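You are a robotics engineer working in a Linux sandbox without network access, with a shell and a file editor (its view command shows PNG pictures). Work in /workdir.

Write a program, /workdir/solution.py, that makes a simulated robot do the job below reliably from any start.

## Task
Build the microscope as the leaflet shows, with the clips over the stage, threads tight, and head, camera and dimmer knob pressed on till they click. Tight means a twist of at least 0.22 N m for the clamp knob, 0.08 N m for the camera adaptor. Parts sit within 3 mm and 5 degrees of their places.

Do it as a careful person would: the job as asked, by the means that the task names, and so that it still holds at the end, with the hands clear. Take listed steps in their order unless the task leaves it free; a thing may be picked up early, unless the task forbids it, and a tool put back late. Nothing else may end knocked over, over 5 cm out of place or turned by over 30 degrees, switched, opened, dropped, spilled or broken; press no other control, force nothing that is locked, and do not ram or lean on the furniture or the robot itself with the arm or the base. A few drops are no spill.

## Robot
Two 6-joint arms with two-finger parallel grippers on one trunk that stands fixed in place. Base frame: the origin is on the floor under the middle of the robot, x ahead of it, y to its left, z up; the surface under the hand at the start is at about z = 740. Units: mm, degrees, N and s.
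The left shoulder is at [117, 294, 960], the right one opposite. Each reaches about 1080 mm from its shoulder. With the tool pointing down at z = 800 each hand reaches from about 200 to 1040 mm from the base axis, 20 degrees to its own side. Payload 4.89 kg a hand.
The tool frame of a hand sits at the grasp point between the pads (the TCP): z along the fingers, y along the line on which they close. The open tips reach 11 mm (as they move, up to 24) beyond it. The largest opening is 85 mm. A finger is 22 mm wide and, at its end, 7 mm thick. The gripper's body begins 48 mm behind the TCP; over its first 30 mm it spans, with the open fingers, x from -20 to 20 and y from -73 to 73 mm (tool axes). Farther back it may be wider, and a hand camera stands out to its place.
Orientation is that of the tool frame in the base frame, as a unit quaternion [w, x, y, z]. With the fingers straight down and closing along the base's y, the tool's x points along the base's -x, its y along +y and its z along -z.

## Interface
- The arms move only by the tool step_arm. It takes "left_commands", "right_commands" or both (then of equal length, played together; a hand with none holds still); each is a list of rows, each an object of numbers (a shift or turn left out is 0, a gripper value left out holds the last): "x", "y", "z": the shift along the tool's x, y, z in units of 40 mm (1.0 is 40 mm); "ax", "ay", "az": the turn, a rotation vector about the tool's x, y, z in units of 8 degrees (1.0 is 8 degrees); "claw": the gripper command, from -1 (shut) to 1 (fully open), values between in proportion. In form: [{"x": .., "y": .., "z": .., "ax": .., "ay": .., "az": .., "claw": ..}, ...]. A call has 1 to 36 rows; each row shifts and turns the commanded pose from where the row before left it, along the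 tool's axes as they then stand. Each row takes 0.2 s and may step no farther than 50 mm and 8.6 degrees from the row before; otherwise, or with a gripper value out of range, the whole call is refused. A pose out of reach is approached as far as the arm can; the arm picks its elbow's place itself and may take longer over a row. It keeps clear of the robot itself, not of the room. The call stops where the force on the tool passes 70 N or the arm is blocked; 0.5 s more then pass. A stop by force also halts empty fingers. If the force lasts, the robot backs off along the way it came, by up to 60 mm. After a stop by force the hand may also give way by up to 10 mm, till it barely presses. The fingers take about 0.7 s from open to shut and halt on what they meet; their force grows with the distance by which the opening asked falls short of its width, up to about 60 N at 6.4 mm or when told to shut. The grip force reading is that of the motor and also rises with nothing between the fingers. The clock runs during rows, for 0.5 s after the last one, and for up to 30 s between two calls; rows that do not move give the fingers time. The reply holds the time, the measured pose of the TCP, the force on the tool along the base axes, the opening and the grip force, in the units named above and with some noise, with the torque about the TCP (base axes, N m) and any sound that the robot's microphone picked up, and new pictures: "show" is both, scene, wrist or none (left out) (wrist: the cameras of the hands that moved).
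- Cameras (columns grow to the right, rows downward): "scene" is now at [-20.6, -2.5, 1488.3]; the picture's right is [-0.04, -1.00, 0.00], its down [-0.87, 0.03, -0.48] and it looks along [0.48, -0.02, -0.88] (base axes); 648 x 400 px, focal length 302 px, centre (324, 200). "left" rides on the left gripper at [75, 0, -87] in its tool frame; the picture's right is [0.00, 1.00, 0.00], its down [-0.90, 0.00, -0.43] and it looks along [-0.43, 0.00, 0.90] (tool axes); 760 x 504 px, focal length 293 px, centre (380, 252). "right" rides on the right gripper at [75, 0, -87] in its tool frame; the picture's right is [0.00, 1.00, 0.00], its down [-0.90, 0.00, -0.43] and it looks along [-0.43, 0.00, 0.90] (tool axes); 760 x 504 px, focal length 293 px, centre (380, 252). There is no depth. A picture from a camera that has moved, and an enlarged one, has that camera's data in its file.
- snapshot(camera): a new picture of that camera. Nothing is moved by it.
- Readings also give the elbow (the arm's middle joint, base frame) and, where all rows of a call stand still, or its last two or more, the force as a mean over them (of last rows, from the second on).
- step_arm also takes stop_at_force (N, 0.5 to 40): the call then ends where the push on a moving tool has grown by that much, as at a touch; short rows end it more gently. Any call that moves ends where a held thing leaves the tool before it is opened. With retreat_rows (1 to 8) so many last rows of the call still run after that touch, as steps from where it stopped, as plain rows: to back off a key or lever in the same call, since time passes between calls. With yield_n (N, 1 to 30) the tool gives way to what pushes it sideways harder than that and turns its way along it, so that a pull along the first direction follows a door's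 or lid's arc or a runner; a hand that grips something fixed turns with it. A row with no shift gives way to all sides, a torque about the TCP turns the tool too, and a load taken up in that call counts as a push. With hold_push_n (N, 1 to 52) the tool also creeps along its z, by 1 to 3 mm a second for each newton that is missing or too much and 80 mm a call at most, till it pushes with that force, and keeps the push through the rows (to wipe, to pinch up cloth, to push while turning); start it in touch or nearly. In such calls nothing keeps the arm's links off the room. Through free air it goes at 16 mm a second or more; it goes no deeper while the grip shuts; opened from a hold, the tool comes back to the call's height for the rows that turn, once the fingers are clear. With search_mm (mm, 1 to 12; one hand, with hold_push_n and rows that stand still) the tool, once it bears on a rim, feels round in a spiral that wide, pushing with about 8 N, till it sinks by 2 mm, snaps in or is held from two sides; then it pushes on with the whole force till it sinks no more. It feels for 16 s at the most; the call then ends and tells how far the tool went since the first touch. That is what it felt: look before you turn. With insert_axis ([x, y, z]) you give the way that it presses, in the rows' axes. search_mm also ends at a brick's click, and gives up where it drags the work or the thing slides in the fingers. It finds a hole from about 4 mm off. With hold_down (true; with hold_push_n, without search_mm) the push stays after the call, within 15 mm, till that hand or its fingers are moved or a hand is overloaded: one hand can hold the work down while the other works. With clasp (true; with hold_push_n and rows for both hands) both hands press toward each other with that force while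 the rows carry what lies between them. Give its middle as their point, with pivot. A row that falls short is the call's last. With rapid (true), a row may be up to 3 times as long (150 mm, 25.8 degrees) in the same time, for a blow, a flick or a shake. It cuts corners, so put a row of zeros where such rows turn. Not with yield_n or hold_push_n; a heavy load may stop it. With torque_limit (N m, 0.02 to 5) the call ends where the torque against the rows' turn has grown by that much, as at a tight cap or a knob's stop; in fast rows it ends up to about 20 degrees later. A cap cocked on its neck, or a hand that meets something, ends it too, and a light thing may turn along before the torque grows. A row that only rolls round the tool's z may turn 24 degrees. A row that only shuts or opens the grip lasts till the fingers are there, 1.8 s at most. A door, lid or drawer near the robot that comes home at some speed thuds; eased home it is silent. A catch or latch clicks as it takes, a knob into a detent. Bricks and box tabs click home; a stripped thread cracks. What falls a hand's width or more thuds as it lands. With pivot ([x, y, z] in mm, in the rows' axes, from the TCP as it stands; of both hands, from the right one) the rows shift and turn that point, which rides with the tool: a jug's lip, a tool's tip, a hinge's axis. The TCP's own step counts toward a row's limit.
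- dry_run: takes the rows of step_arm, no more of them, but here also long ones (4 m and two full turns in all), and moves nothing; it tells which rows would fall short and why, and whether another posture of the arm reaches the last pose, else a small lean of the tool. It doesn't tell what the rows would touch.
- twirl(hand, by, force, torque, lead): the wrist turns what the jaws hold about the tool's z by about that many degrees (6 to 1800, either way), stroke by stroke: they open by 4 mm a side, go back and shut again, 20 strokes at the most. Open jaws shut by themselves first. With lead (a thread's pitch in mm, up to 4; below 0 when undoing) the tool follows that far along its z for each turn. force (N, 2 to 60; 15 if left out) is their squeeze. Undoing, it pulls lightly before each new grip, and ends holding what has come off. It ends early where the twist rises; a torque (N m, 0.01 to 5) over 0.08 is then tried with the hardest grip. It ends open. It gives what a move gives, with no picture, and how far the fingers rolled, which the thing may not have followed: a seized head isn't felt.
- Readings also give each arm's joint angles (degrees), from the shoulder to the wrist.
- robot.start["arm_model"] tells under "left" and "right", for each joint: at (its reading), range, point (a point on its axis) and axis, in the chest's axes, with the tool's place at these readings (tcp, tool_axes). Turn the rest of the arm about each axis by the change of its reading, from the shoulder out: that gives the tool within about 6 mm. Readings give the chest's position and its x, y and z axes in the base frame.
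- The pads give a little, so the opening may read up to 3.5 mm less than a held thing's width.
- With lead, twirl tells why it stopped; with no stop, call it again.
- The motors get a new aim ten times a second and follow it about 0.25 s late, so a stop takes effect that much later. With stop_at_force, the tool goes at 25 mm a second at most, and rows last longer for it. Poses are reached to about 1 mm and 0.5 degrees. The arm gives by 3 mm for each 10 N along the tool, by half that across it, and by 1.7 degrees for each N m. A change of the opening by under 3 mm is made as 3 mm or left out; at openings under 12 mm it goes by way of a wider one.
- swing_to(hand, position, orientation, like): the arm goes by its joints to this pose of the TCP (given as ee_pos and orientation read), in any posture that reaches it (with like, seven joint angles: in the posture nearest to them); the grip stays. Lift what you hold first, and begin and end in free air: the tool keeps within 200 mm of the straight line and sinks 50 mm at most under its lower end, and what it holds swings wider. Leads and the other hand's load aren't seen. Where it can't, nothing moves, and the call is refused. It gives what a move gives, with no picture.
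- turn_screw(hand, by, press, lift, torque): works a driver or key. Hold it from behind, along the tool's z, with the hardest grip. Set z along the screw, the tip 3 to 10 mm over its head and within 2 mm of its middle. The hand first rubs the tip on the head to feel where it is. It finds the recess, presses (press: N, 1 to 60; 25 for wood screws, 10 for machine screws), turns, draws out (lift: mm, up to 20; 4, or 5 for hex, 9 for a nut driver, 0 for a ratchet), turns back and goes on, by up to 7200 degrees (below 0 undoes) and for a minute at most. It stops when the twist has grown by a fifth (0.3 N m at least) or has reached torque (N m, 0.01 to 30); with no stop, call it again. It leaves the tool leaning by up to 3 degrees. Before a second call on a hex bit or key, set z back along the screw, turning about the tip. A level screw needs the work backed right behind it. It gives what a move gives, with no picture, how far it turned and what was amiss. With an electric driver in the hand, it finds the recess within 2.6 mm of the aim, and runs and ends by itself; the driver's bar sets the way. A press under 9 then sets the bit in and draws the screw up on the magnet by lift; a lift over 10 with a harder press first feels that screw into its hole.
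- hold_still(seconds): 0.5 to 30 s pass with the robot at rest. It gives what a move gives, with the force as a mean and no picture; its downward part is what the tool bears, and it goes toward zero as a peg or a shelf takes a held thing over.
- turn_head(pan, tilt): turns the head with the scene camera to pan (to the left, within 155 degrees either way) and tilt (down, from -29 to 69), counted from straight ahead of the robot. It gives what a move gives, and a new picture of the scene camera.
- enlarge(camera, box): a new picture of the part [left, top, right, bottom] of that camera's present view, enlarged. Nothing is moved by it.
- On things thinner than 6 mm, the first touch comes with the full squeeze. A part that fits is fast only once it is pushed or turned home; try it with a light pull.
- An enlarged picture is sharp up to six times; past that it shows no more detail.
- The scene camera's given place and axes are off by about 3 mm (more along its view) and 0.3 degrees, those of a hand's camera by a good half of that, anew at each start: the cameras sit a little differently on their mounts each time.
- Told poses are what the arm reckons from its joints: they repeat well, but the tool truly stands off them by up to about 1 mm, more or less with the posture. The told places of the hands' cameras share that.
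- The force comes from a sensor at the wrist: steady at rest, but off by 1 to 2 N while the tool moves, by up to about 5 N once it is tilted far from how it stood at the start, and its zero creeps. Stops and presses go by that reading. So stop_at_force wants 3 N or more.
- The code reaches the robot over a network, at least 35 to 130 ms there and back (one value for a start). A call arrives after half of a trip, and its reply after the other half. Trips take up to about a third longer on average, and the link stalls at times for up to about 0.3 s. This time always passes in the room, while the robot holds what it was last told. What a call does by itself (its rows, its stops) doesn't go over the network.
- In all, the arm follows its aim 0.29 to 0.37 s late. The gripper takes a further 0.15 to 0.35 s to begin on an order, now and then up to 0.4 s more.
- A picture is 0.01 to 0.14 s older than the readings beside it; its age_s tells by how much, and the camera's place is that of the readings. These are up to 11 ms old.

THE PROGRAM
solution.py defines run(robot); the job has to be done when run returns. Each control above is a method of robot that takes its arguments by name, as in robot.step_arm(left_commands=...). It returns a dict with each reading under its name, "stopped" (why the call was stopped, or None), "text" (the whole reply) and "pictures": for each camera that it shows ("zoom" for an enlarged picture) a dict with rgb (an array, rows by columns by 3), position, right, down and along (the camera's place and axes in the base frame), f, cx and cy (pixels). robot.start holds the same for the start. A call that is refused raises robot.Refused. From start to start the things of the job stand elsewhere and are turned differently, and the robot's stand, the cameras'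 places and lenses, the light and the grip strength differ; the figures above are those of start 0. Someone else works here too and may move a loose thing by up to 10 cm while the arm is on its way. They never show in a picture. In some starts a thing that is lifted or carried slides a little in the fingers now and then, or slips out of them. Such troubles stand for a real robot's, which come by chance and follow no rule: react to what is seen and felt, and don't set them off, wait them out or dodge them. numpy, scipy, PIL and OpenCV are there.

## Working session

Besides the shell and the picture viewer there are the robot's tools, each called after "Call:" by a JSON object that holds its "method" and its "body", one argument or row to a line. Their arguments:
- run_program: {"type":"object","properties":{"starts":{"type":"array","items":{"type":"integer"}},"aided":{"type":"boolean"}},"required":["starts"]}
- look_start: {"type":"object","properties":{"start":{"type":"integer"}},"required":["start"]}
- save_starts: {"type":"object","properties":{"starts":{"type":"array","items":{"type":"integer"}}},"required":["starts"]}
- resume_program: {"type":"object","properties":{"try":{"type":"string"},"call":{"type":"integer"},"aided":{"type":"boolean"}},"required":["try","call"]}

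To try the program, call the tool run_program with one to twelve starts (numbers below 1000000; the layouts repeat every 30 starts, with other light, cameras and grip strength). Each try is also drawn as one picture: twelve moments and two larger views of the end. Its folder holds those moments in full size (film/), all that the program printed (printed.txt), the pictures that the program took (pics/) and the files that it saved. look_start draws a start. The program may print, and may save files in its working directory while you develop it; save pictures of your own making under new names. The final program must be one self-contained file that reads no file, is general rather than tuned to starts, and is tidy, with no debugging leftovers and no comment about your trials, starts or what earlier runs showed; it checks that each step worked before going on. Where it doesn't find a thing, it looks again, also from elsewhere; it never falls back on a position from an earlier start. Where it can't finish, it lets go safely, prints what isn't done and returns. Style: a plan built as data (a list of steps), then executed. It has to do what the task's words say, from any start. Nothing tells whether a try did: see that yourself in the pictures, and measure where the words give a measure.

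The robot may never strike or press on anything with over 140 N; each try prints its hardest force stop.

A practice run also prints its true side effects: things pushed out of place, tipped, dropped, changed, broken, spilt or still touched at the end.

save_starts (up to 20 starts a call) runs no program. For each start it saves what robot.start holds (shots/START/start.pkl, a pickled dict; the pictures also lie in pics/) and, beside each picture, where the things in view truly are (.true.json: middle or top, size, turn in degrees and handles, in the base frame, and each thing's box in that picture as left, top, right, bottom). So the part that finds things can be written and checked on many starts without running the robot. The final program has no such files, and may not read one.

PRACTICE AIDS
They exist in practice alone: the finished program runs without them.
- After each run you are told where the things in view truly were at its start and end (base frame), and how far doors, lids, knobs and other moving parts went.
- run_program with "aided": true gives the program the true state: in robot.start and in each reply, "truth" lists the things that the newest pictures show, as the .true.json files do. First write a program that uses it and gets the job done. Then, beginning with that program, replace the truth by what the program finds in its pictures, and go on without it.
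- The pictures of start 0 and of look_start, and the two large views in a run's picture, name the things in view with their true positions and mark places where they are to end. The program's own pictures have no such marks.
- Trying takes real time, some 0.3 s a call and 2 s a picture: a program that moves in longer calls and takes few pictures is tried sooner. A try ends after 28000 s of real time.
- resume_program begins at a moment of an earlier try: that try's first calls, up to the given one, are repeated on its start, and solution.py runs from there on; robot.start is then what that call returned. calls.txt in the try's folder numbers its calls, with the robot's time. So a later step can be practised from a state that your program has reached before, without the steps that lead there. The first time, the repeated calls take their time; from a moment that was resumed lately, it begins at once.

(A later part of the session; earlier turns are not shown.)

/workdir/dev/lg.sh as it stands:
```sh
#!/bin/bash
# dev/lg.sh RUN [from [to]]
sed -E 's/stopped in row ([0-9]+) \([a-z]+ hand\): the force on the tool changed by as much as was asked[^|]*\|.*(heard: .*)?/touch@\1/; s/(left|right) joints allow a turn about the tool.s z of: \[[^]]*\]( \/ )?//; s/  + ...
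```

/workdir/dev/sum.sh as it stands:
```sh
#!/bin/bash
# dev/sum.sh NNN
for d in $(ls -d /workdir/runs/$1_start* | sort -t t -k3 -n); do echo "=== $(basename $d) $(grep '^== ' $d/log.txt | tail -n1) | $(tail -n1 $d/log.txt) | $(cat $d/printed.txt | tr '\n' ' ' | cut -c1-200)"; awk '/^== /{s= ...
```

```bash
cd /workdir && W=130 bash dev/sum.sh 024
```

```text
=== 024_start61 == redo right eye cup | end real 3362 cpu 234 521 MB | The microscope is built. 
  [] stock 20 of 20 t 114 [('camera adaptor', 703, -201, 763, 91), ('eye cup', 309, 5, 755, 27), ('stage clip', 449, 353, 753, 84)
  [3] 440s TROUBLE the fingers met something on their way to the stage clip
  [3] 492s TROUBLE the fingers met something on their way to the stage clip
  [3] stock 17 of 17 t 556 [('camera adaptor', 703, -199, 762, 91), ('eye cup', 309, 6, 754, 27), ('stage clip', 448, 352, 754, 88
  [16] 1714s TROUBLE the eyepiece slipped out of the left hand
=== 024_start62 == redo right eye cup | end real 3656 cpu 230 515 MB | The microscope is built. 
  [] stock 20 of 20 t 117 [('focus arm', 527, 243, 768, 17), ('camera adaptor', 553, -374, 762, 91), ('stage clip', 353, 196, 756,
  [2] 326s TROUBLE the stage clip slipped out of the right hand
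  [7] 867s TROUBLE the focus arm slipped out of the left hand
  [11] 1317s TROUBLE the head slipped out of the right hand
  [15] 1751s TROUBLE the eye tube slipped out of the right hand
  [18] 1977s TROUBLE the eye cup slipped out of the right hand
  [19] 2094s TROUBLE the eye cup slipped out of the left hand
=== 024_start64 == redo right eye cup | end real 4162 cpu 282 519 MB | The microscope is built. 
  [] stock 20 of 20 t 118 [('camera adaptor', 695, -256, 763, 90), ('stage clip', 457, 261, 754, 87), ('stage clip', 409, 333, 753
  [2] 412s TROUBLE the stage clip is no longer where it was
  [2] 443s TROUBLE it doesn't show which way the left stage clip points
  [7] 837s TROUBLE the focus arm slipped out of the left hand
  [12] 1402s TROUBLE the camera adaptor slipped out of the right hand
  [18]   # 795 step_arm | heard: thud
  [19] 2293s TROUBLE the eye cup slipped out of the right hand
=== 024_start66 == redo right eye cup | end real 3256 cpu 217 514 MB | The microscope is built. 
  [] stock 20 of 20 t 115 [('eye cup', 358, -216, 755, 22), ('eye cup', 361, -379, 755, 25), ('camera adaptor', 741, -375, 763, 87
  [2] 323s TROUBLE the fingers met something on their way to the stage clip
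=== 024_start72 == redo right eye cup | end real 3448 cpu 226 519 MB | The microscope is built. 
  [] 34s prepare the left hand's camera doesn't show the base as expected
  [] stock 20 of 20 t 149 [('camera adaptor', 426, -279, 763, 90), ('eye cup', 211, -122, 754, 27), ('stage clip', 230, 46, 755, 9
  [14] 1541s TROUBLE the eye tube slipped out of the right hand
  [16]   # 723 step_arm | heard: thud / stopped in row 9 (right hand): the held thing left the tool; the commanded pose is now the
  [16] 1702s TROUBLE the eyepiece slipped out of the right hand
=== 024_start74 == redo right eye cup | end real 3390 cpu 208 518 MB | The microscope is built. 
  [] stock 20 of 20 t 114 [('focus arm', 506, 325, 757, 171), ('eye cup', 362, -218, 755, 32), ('camera adaptor', 752, -359, 753, 
  [15] 1534s TROUBLE the eye tube slipped out of the right hand
  [18] 1774s TROUBLE the fingers did not close on the eye cup as expected
```

View /workdir/runs/024_start64/film.png

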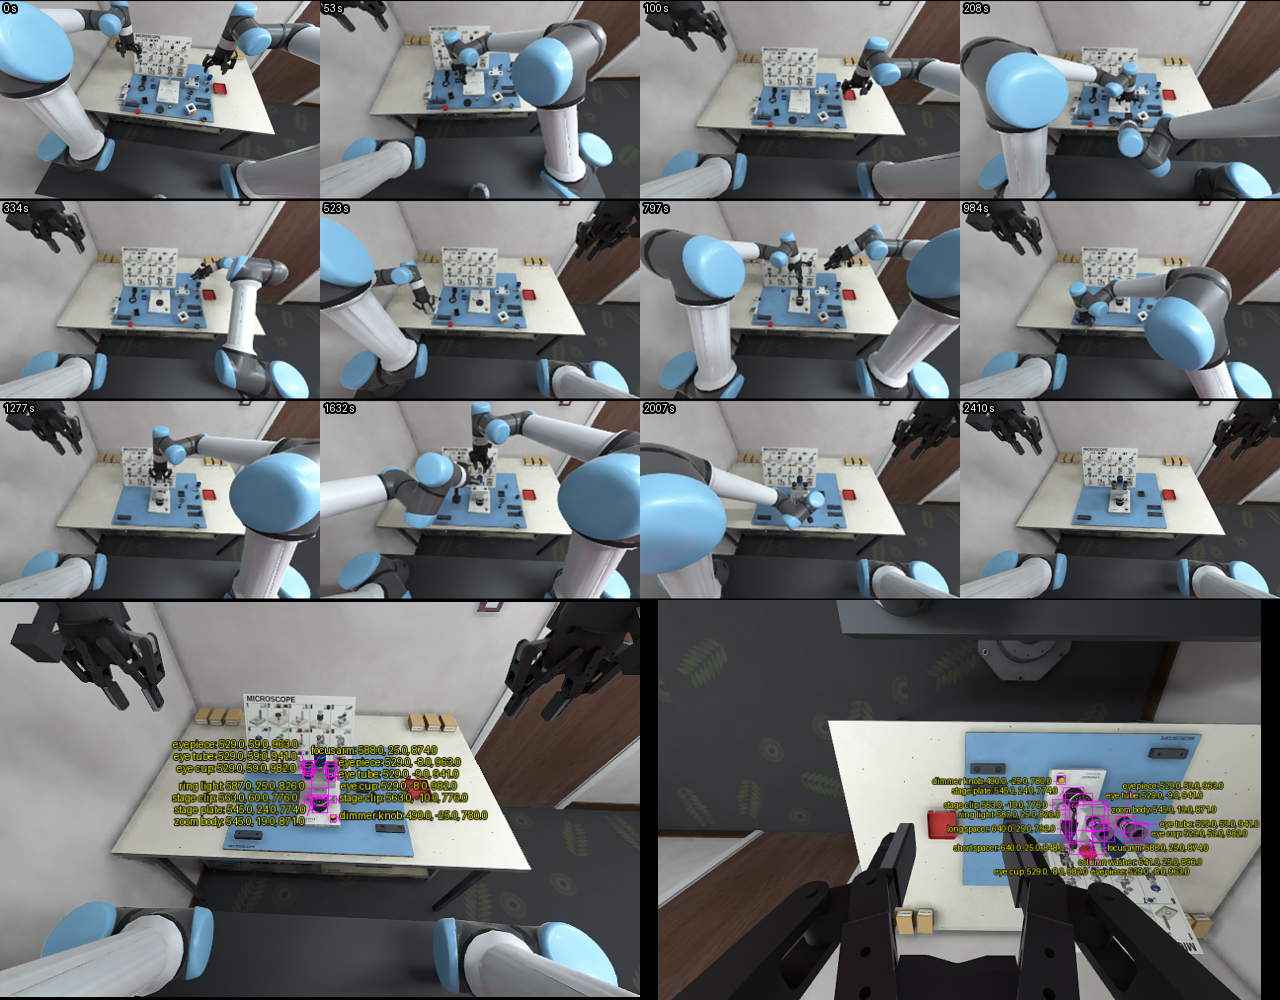

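```bash
cd /workdir && for d in runs/024_start*; do echo "=== $d snaps: $(grep -c 'heard:.*snap' $d/log.txt) tight: $(grep -c 'rose to the torque' $d/log.txt) redo: $(grep '^== redo' $d/log.txt | cut -c9- | tr '\n' ',')"; awk '/^== /{s=$0} /heard:.*snap|rose to the torque/{print "   " s " :: " substr($0,1,170)}' $d/log.txt; done
```

```text
=== runs/024_start61 snaps: 3 tight: 2 redo: right eye tube,left eye cup,right eye cup,
   == 0 dimmer knob call 67 t 114 real 191 ::    # 97 step_arm 40 | heard: snap
   == 9 clamp knob call 489 t 988 real 1371 ::    # 516 twirl right 1260 25 0.33 1.25 | fingers rolled: 281.0 / strokes: 4 / stopped: the twist at the wrist rose to the torque asked for
   == 11 head call 547 t 1272 real 2057 ::    # 578 step_arm 40 | heard: snap
   == 12 camera adaptor call 583 t 1337 real 2172 ::    # 622 twirl right 1260 25 0.12 1.25 | fingers rolled: 1061.0 / strokes: 8 / stopped: the twist at the wrist rose to the torque asked for
   == 13 camera call 627 t 1494 real 2517 ::    # 650 step_arm 14 | heard: snap
=== runs/024_start62 snaps: 3 tight: 2 redo: right eye tube,left eye cup,right eye cup,
   == 0 dimmer knob call 67 t 117 real 183 ::    # 96 step_arm 40 | heard: snap
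   == 9 clamp knob call 485 t 992 real 1500 ::    # 510 twirl left 1260 25 0.33 1.25 | fingers rolled: 431.0 / strokes: 5 / stopped: the twist at the wrist rose to the torque asked for
   == 11 head call 542 t 1281 real 2205 ::    # 593 step_arm 40 | heard: snap
   == 12 camera adaptor call 604 t 1409 real 2383 ::    # 645 twirl right 1260 25 0.12 1.25 | fingers rolled: 127.0 / strokes: 3 / stopped: the twist at the wrist rose to the torque asked for
   == 13 camera call 650 t 1594 real 2843 ::    # 683 step_arm 40 | heard: snap
=== runs/024_start64 snaps: 3 tight: 2 redo: left eyepiece,right eyepiece,left eye cup,left eye cup,right eye cup,
   == 0 dimmer knob call 67 t 118 real 196 ::    # 96 step_arm 40 | heard: snap
   == 9 clamp knob call 445 t 947 real 1410 ::    # 472 twirl right 1260 25 0.33 1.25 | fingers rolled: 252.0 / strokes: 4 / stopped: the twist at the wrist rose to the torque asked for
   == 11 head call 504 t 1243 real 2162 ::    # 536 step_arm 40 | heard: snap
   == 12 camera adaptor call 541 t 1330 real 2374 ::    # 616 twirl right 1260 25 0.12 1.25 | fingers rolled: 133.0 / strokes: 3 / stopped: the twist at the wrist rose to the torque asked for
   == 13 camera call 621 t 1579 real 2849 ::    # 653 step_arm 40 | heard: snap
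=== runs/024_start66 snaps: 3 tight: 2 redo: left eye cup,right eye cup,
   == 0 dimmer knob call 68 t 115 real 183 ::    # 107 step_arm 14 | heard: snap
   == 9 clamp knob call 435 t 913 real 1306 ::    # 459 twirl left 1260 25 0.33 1.25 | fingers rolled: 227.0 / strokes: 4 / stopped: the twist at the wrist rose to the torque asked for
   == 11 head call 492 t 1180 real 1954 ::    # 523 step_arm 40 | heard: snap
   == 12 camera adaptor call 528 t 1264 real 2152 ::    # 572 twirl right 1260 25 0.12 1.25 | fingers rolled: 8.0 / strokes: 2 / stopped: the twist at the wrist rose to the torque asked for
   == 13 camera call 577 t 1447 real 2559 ::    # 609 step_arm 40 | heard: snap
=== runs/024_start72 snaps: 3 tight: 2 redo: right eye tube,left eye cup,right eye cup,
   == 0 dimmer knob call 84 t 149 real 223 ::    # 113 step_arm 40 | heard: snap
   == 9 clamp knob call 430 t 882 real 1327 ::    # 473 twirl left 1260 25 0.33 1.25 | fingers rolled: 127.0 / strokes: 3 / stopped: the twist at the wrist rose to the torque asked for
   == 11 head call 506 t 1196 real 1999 ::    # 541 step_arm 40 | heard: snap
   == 12 camera adaptor call 546 t 1268 real 2115 ::    # 590 twirl left 1260 25 0.12 1.25 | fingers rolled: 1051.0 / strokes: 8 / stopped: the twist at the wrist rose to the torque asked for
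   == 13 camera call 595 t 1444 real 2494 ::    # 628 step_arm 40 | heard: snap
=== runs/024_start74 snaps: 3 tight: 2 redo: left eye cup,right eye cup,
   == 0 dimmer knob call 67 t 114 real 203 ::    # 96 step_arm 40 | heard: snap
   == 9 clamp knob call 424 t 828 real 1286 ::    # 451 twirl left 1260 25 0.33 1.25 | fingers rolled: 252.0 / strokes: 4 / stopped: the twist at the wrist rose to the torque asked for
   == 11 head call 484 t 1108 real 1941 ::    # 516 step_arm 40 | heard: snap
   == 12 camera adaptor call 521 t 1192 real 2142 ::    # 563 twirl right 1260 25 0.12 1.25 | fingers rolled: 18.0 / strokes: 2 / stopped: the twist at the wrist rose to the torque asked for
   == 13 camera call 568 t 1371 real 2542 ::    # 599 step_arm 40 | heard: snap
```

```bash
cd /workdir && for d in runs/024_start*; do echo "=== $d"; awk '/^== redo/{on=1} /^== [0-9]/{on=0} on && /^==|check|review|move|grip/{print substr($0,1,150)}' $d/log.txt | tail -n 12; done
```

```text
=== runs/024_start61
== redo right eye tube
 1829s check [0.63, 0.61, 0.56, 0.21, 0.24] 296 [ 0.2  -0.11  0.29] [-0.1   0.16  0.01] lean 0.62 0.63 ERR [-1.  -0.8 -0.7] tilt 0 0 [94]
== redo left eye cup
 2025s check [0.65, 0.65, 0.15] 277 [-0.2  -0.06  0.57] [ 0.12 -0.08 -0.03] lean 0.65 0.14 ERR [-0.8 -0.6  0. ] tilt 0 0 [109]
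== redo right eye cup
 2030s check [0.63, 0.62, 0.17] 275 [-0.07  0.08  0.19] [ 0.18 -0.2   0.01] lean 0.64 0.69 ERR [-0.4 -1.2 -0.3] tilt 0 1 [110]
=== runs/024_start62
== redo right eye tube
 1841s check [0.58, 0.54, 0.47, 0.24, 0.24] 295 [0.26 0.05 0.29] [0.07 0.42 0.01] lean 0.58 0.82 ERR [ 0.3  1.2 -0.4] tilt 0 0 [102]
== redo left eye cup
 2137s check [0.62, 0.61, 0.15] 275 [0.37 0.11 0.27] [0.03 0.08 0.  ] lean 0.62 0.20 ERR [1.  1.7 0. ] tilt 0 0 [123]
== redo right eye cup
 2142s check [0.63, 0.62, 0.14] 275 [-0.06 -0.15  0.18] [ 0.02 -0.06  0.03] lean 0.63 0.25 ERR [ 1.3  1.5 -0.1] tilt 0 0 [124]
=== runs/024_start64
 2184s grip 29.20 35 7.3 [0.4 1.1 0. ]
 2208s check [0.54, 0.53, 0.15] 515 [ 0.48  0.32 -0.01] [0.16 0.2  0.03] lean 0.54 0.59 ERR [ 1.5  1.2 -0.3] tilt 0 0 [118]
 2227s review [0.52 0.52 0.04 0.01] -1.59 [119]
 2244s review [0.45 0.45 0.01 0.02] -1.27 [120]
== redo right eyepiece
 2249s check [0.56, 0.5, 0.41, 0.37, 0.23] 229 [ 0.19 -0.27  0.02] [ 0.49  0.13 -0.  ] lean 0.57 0.69 ERR [ 0.2 -0.5 -0.1] tilt 1 0 [121]
== redo left eye cup
 2258s check [0.6, 0.53, 0.28] 245 [0.74 0.54 0.  ] [-0.04  0.3   0.  ] lean 0.60 0.74 ERR [ 1.6  0.5 -0.3] tilt 0 0 [122]
== redo left eye cup
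 2394s check [0.58, 0.5, 0.26] 247 [ 0.84  0.6  -0.02] [-0.07  0.38  0.01] lean 0.58 1.89 ERR [ 1.3  0.3 -0.3] tilt 0 0 [131]
== redo right eye cup
 2404s check [0.58, 0.52, 0.3] 247 [0.04 0.91 0.39] [-0.31  0.22  0.  ] lean 0.57 1.75 ERR [ 0.6 -1.1  0.1] tilt 0 0 [132]
=== runs/024_start66
== redo left eye cup
 1893s check [0.55, 0.54, 0.15] 273 [-0.24 -0.05  0.5 ] [ 0.11 -0.05 -0.  ] lean 0.55 0.19 ERR [-1.8  1.3  0.1] tilt 0 0 [103]
== redo right eye cup
 1897s check [0.55, 0.54, 0.13] 274 [-0.16  0.07  0.55] [ 0.09 -0.91  0.02] lean 0.57 1.79 ERR [-2.9  0.1  0.1] tilt 1 2 [104]
=== runs/024_start72
== redo right eye tube
 1847s check [0.57, 0.55, 0.47, 0.22, 0.24] 296 [-0.09  0.04 -0.31] [-0.22 -0.01  0.03] lean 0.58 0.46 ERR [ 1.2  0.8 -1.2] tilt 0 0 [100]
== redo left eye cup
 2122s check [0.62, 0.56, 0.39] 245 [0.   0.14 0.36] [ 0.09  0.07 -0.  ] lean 0.61 0.87 ERR [-0.5  0.6 -0.1] tilt 0 0 [117]
== redo right eye cup
 2131s check [0.64, 0.6, 0.44] 245 [0.27 0.08 0.14] [-0.21  0.24  0.  ] lean 0.64 1.26 ERR [ 1.4 -0.3 -0.3] tilt 0 0 [118]
=== runs/024_start74
== redo left eye cup
 1934s check [0.57, 0.53, 0.3] 246 [ 0.25 -0.17  0.01] [0.24 0.16 0.01] lean 0.56 0.63 ERR [ 0.5 -1.3 -0.3] tilt 0 0 [112]
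== redo right eye cup
 1942s check [0.66, 0.59, 0.41] 246 [-0.04 -0.25  0.52] [0.16 0.2  0.  ] lean 0.65 1.65 ERR [-0.4 -1.9  0.3] tilt 0 0 [113]
```

```bash
cd /workdir && W=200 bash dev/lg.sh 024_start64 | awk '/^== 18/{on=1} on' | cut -c1-200 | head -80
```

```text
== 18 left eye cup call 769 t 1882 real 3292
 1903s recognised 0.47 0.83 3.00 818
 1903s inspect True [ 583.5 -140.7 758.7] 0.50 ERR [ 0.5 -0.8 -0.3] tilt 0 0 [101]
 1903s move right w 35 open 49.00 cost 4.95 slants [0. 0.] tip [0. 0. 6.1] cam 124 to [529. 58. 973.] 0
 1907s hover 0.51 [-0.06 -0.19 -0.15] 0.12 ERR [ 0.4 -0.9 -0.4] tilt 0 0 [102]
 1912s grip 28.10 35 9.4 [ 0.6 -0.1 1.7]
 1923s track 0.43 439 [-0.5 0.69 0. ] -0.30
 1923s track 0.41 290 [ 0.3 -1.09 0. ] 0.19
 1923s line up 0.46 669 [ 0.24 1.9 -0.79]
 1923s load [0.4, 0.13, 0.4, 0.22, 0.17, 0.14, 0.4, 0.4, 0.14, 0.11, 0.12, 0.12] 387 [ 0.03 -0.29 -0.24] [-0.06 -0.14 0.07] ERR [ 0.9 -1.1 -0.3] tilt 0 0 PRIOR [ 0.8 -0.8 -0. ] [103]
 1929s touch 8.27 8.70 [ 0.2 -0.3 1.5]
 1930s on 8.27 [0. 0.1 1.7] 28.10
 # 792 step_arm 10 3 | the right tool went since the first touch: [-1.7, -2.6, -6.4] / stopped in row 3 (right hand): it sank and bears again, or is held from two sides; the commanded pose is now the 
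 1940s searched 1.97 [ 0.3 -0.1 1.8]
 1942s down 1.77 [ 0.9 -0.4 1.8]
 # 795 step_arm | heard: thud
 1945s track 0.43 472 [-0.34 1.01 0. ] -0.10
 1945s track 0.37 318 [ 0.55 -0.43 -0. ] -0.45
 1945s line up 0.41 491 [ 0.39 1.91 -0.41]
 1945s check [0.09, 0.07, 0.06] 504 [-0.28 0.39 -0.75] [-0.05 0.07 0.01] lean 0.11 5.17 ERR [ 83.8 34.5 221.9] tilt 0 180 [104]
 1956s track 0.38 437 [-0.82 0.17 0. ] 0.35
 1956s track 0.38 330 [ 0.98 0.44 -0. ] -0.10
 1956s check [0.06, 0.06, 0.07] 287 [-0. -0.14 7.72] [-0.03 0.13 -0. ] lean 0.08 5.21 ERR [ 84. 34.3 230.4] tilt 0 180 [105]
 1960s track 0.42 398 [-0.41 0.14 0. ] 0.05
 1960s track 0.46 184 [ 0.39 -0.11 -0. ] -0.28
 1960s check [0.14, 0.15, 0.15] 246 [-0.35 0.18 0.73] [-0.01 0.07 -0. ] lean 0.19 11.55 ERR [ 83.6 34.6 223.4] tilt 0 180 [106]
 1965s inspect False [527.5 55.5 760. ] 1.00 ERR [82.4 31.4 1. ] tilt 1 180
 1965s inspect False [527.5 55.5 760. ] 1.00 ERR [82.4 31.4 1. ] tilt 1 180
 1998s recognised 0.36 0.71 3.00 815
 1998s inspect True [446.2 23.6 758.5] 178.90 ERR [ 1.3 -0.3 -0.5] tilt 179 180 [107]
== redo left eyepiece
 2003s track 0.39 449 [2.03 0. 0. ] 0.33
 2003s track 0.39 220 [ 0.15 0.9 -0. ] 0.22
 2003s check [0.55, 0.54, 0.24, 0.11, 0.2] 247 [ 0.21 -0.17 0.31] [-0.09 0.17 -0.07] lean 0.55 0.59 ERR [ 2.2 -0. 0.2] tilt 0 0 [108]
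 2003s colours 0.27 0.31
 2023s recognised 0.37 0.72 3.00 820
 2023s inspect True [446.3 24. 758.2] 179.10 ERR [ 1.4 -0. -0.8] tilt 179 180 [109]
 2023s move left w 35 open 49.00 cost 9.11 slants [1. 1.] tip [ 0. 0. 17.1] cam -173 to [572. 250. 769.] 179
 2056s hover 0.38 [ 0.19 -0. -0.66] 0.26 ERR [ 1.6 -0.1 -1.5] tilt 179 180 [110]
 # 840 step_arm | stopped in row 3 (left hand): the held thing left the tool; the commanded pose is now the measured one
 2064s grip 29.90 35 4.8 [0.2 1.9 0.3]
 2087s recognised 0.40 0.82 2.00 825
 2087s inspect True [571.9 249.6 758. ] 179.40 ERR [ 1.9 0.6 -1. ] tilt 179 180 [111]
 2087s move left w 35 open 49.00 cost 16.91 slants [44. 45.] tip [-3.6 6.6 8.6] cam -123 to [477. 183. 767.] 90
 2097s hover 0.35 [-0.06 0.38 -0.53] 0.17 ERR [ 1.8 1. -1.5] tilt 180 180 [112]
 2103s grip 29.90 35 4.6 [ 3.8 -0.3 -0.7]
 2132s recognised 0.32 0.72 3.00 689
 2132s inspect True [481.6 190.3 766.8] 90.70 ERR [ 1.9 0.5 -0.2] tilt 91 90 [113]
 2132s move left w 35 open 49.00 cost 14.94 slants [46. 45.] tip [-1.7 2.5 9.6] cam 34 to [572. 250. 749.] 0
 2140s hover 0.55 [-0.13 0.14 -0.43] 0.70 ERR [ 1.8 0.6 -0.5] tilt 90 90 [114]
 2145s grip 29.60 35 4.9 [ 4. -0.4 -0.7]
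 2170s recognised 0.49 0.84 3.00 816
 2170s inspect True [572.7 250. 758.6] 0.50 ERR [ 1.7 -0.1 -0.4] tilt 0 0 [115]
 2170s move left w 35 open 49.00 cost 4.72 slants [0. 0.] tip [0. 0. 6.1] cam -73 to [531. 59. 973.] 0
 2178s hover 0.50 [-0.03 0.44 0.05] 0.13 ERR [ 1.7 0.4 -0.4] tilt 1 0 [116]
 2184s grip 29.20 35 7.3 [0.4 1.1 0. ]
 2195s track 0.44 456 [-0.08 -0.37 0. ] -0.05
 2195s track 0.35 328 [0.16 0.74 0. ] -0.04
 2195s line up 0.44 782 [-1.08 -1.42 -1.11]
 2195s load [0.46, 0.3, 0.24, 0.46, 0.19, 0.19, 0.46, 0.46, 0.15, 0.12, 0.14, 0.13] 366 [ 0.63 -0.01 0.18] [-0.13 0.06 0.13] ERR [ 1.6 1. -0.1] tilt 0 1 PRIOR [ 0.9 1.1 -0.3] [117]
 2201s touch 8.41 8.70 [ 0.3 0.9 -0.7]
 2203s on -0.48 [0.1 0.6 1.2] 34.00
 2204s down -0.68 [0.6 0.5 0.9]
 2208s track 0.44 425 [-0.06 -0.89 0. ] 0.04
 2208s track 0.38 216 [-0.98 1.28 -0. ] -0.13
 2208s line up 0.37 624 [-0.66 -1.75 -0.85]
 2208s check [0.54, 0.53, 0.15] 515 [ 0.48 0.32 -0.01] [0.16 0.2 0.03] lean 0.54 0.59 ERR [ 1.5 1.2 -0.3] tilt 0 0 [118]
 2208s colours 0.49 -0.01
 2227s line up 0.43 288 [ 0.94 -0.54 0.36]
 2227s line up 0.37 528 [ 0.36 -0.58 0.5 ]
 2227s review [0.52 0.52 0.04 0.01] -1.59 [119]
 2244s line up 0.40 606 [-0.65 -1.8 0.32]
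 2244s line up 0.40 335 [-0.46 -2.02 -0.96]
 2244s review [0.45 0.45 0.01 0.02] -1.27 [120]
== redo right eyepiece
 2249s track 0.43 370 [-1.55 -1.38 0. ] -0.13
 2249s track 0.41 204 [ 0.86 -0.58 -0. ] 0.51
 2249s check [0.56, 0.5, 0.41, 0.37, 0.23] 229 [ 0.19 -0.27 0.02] [ 0.49 0.13 -0. ] lean 0.57 0.69 ERR [ 0.2 -0.5 -0.1] tilt 1 0 [121]
 2249s colours 0.27 0.02
== redo left eye cup
```

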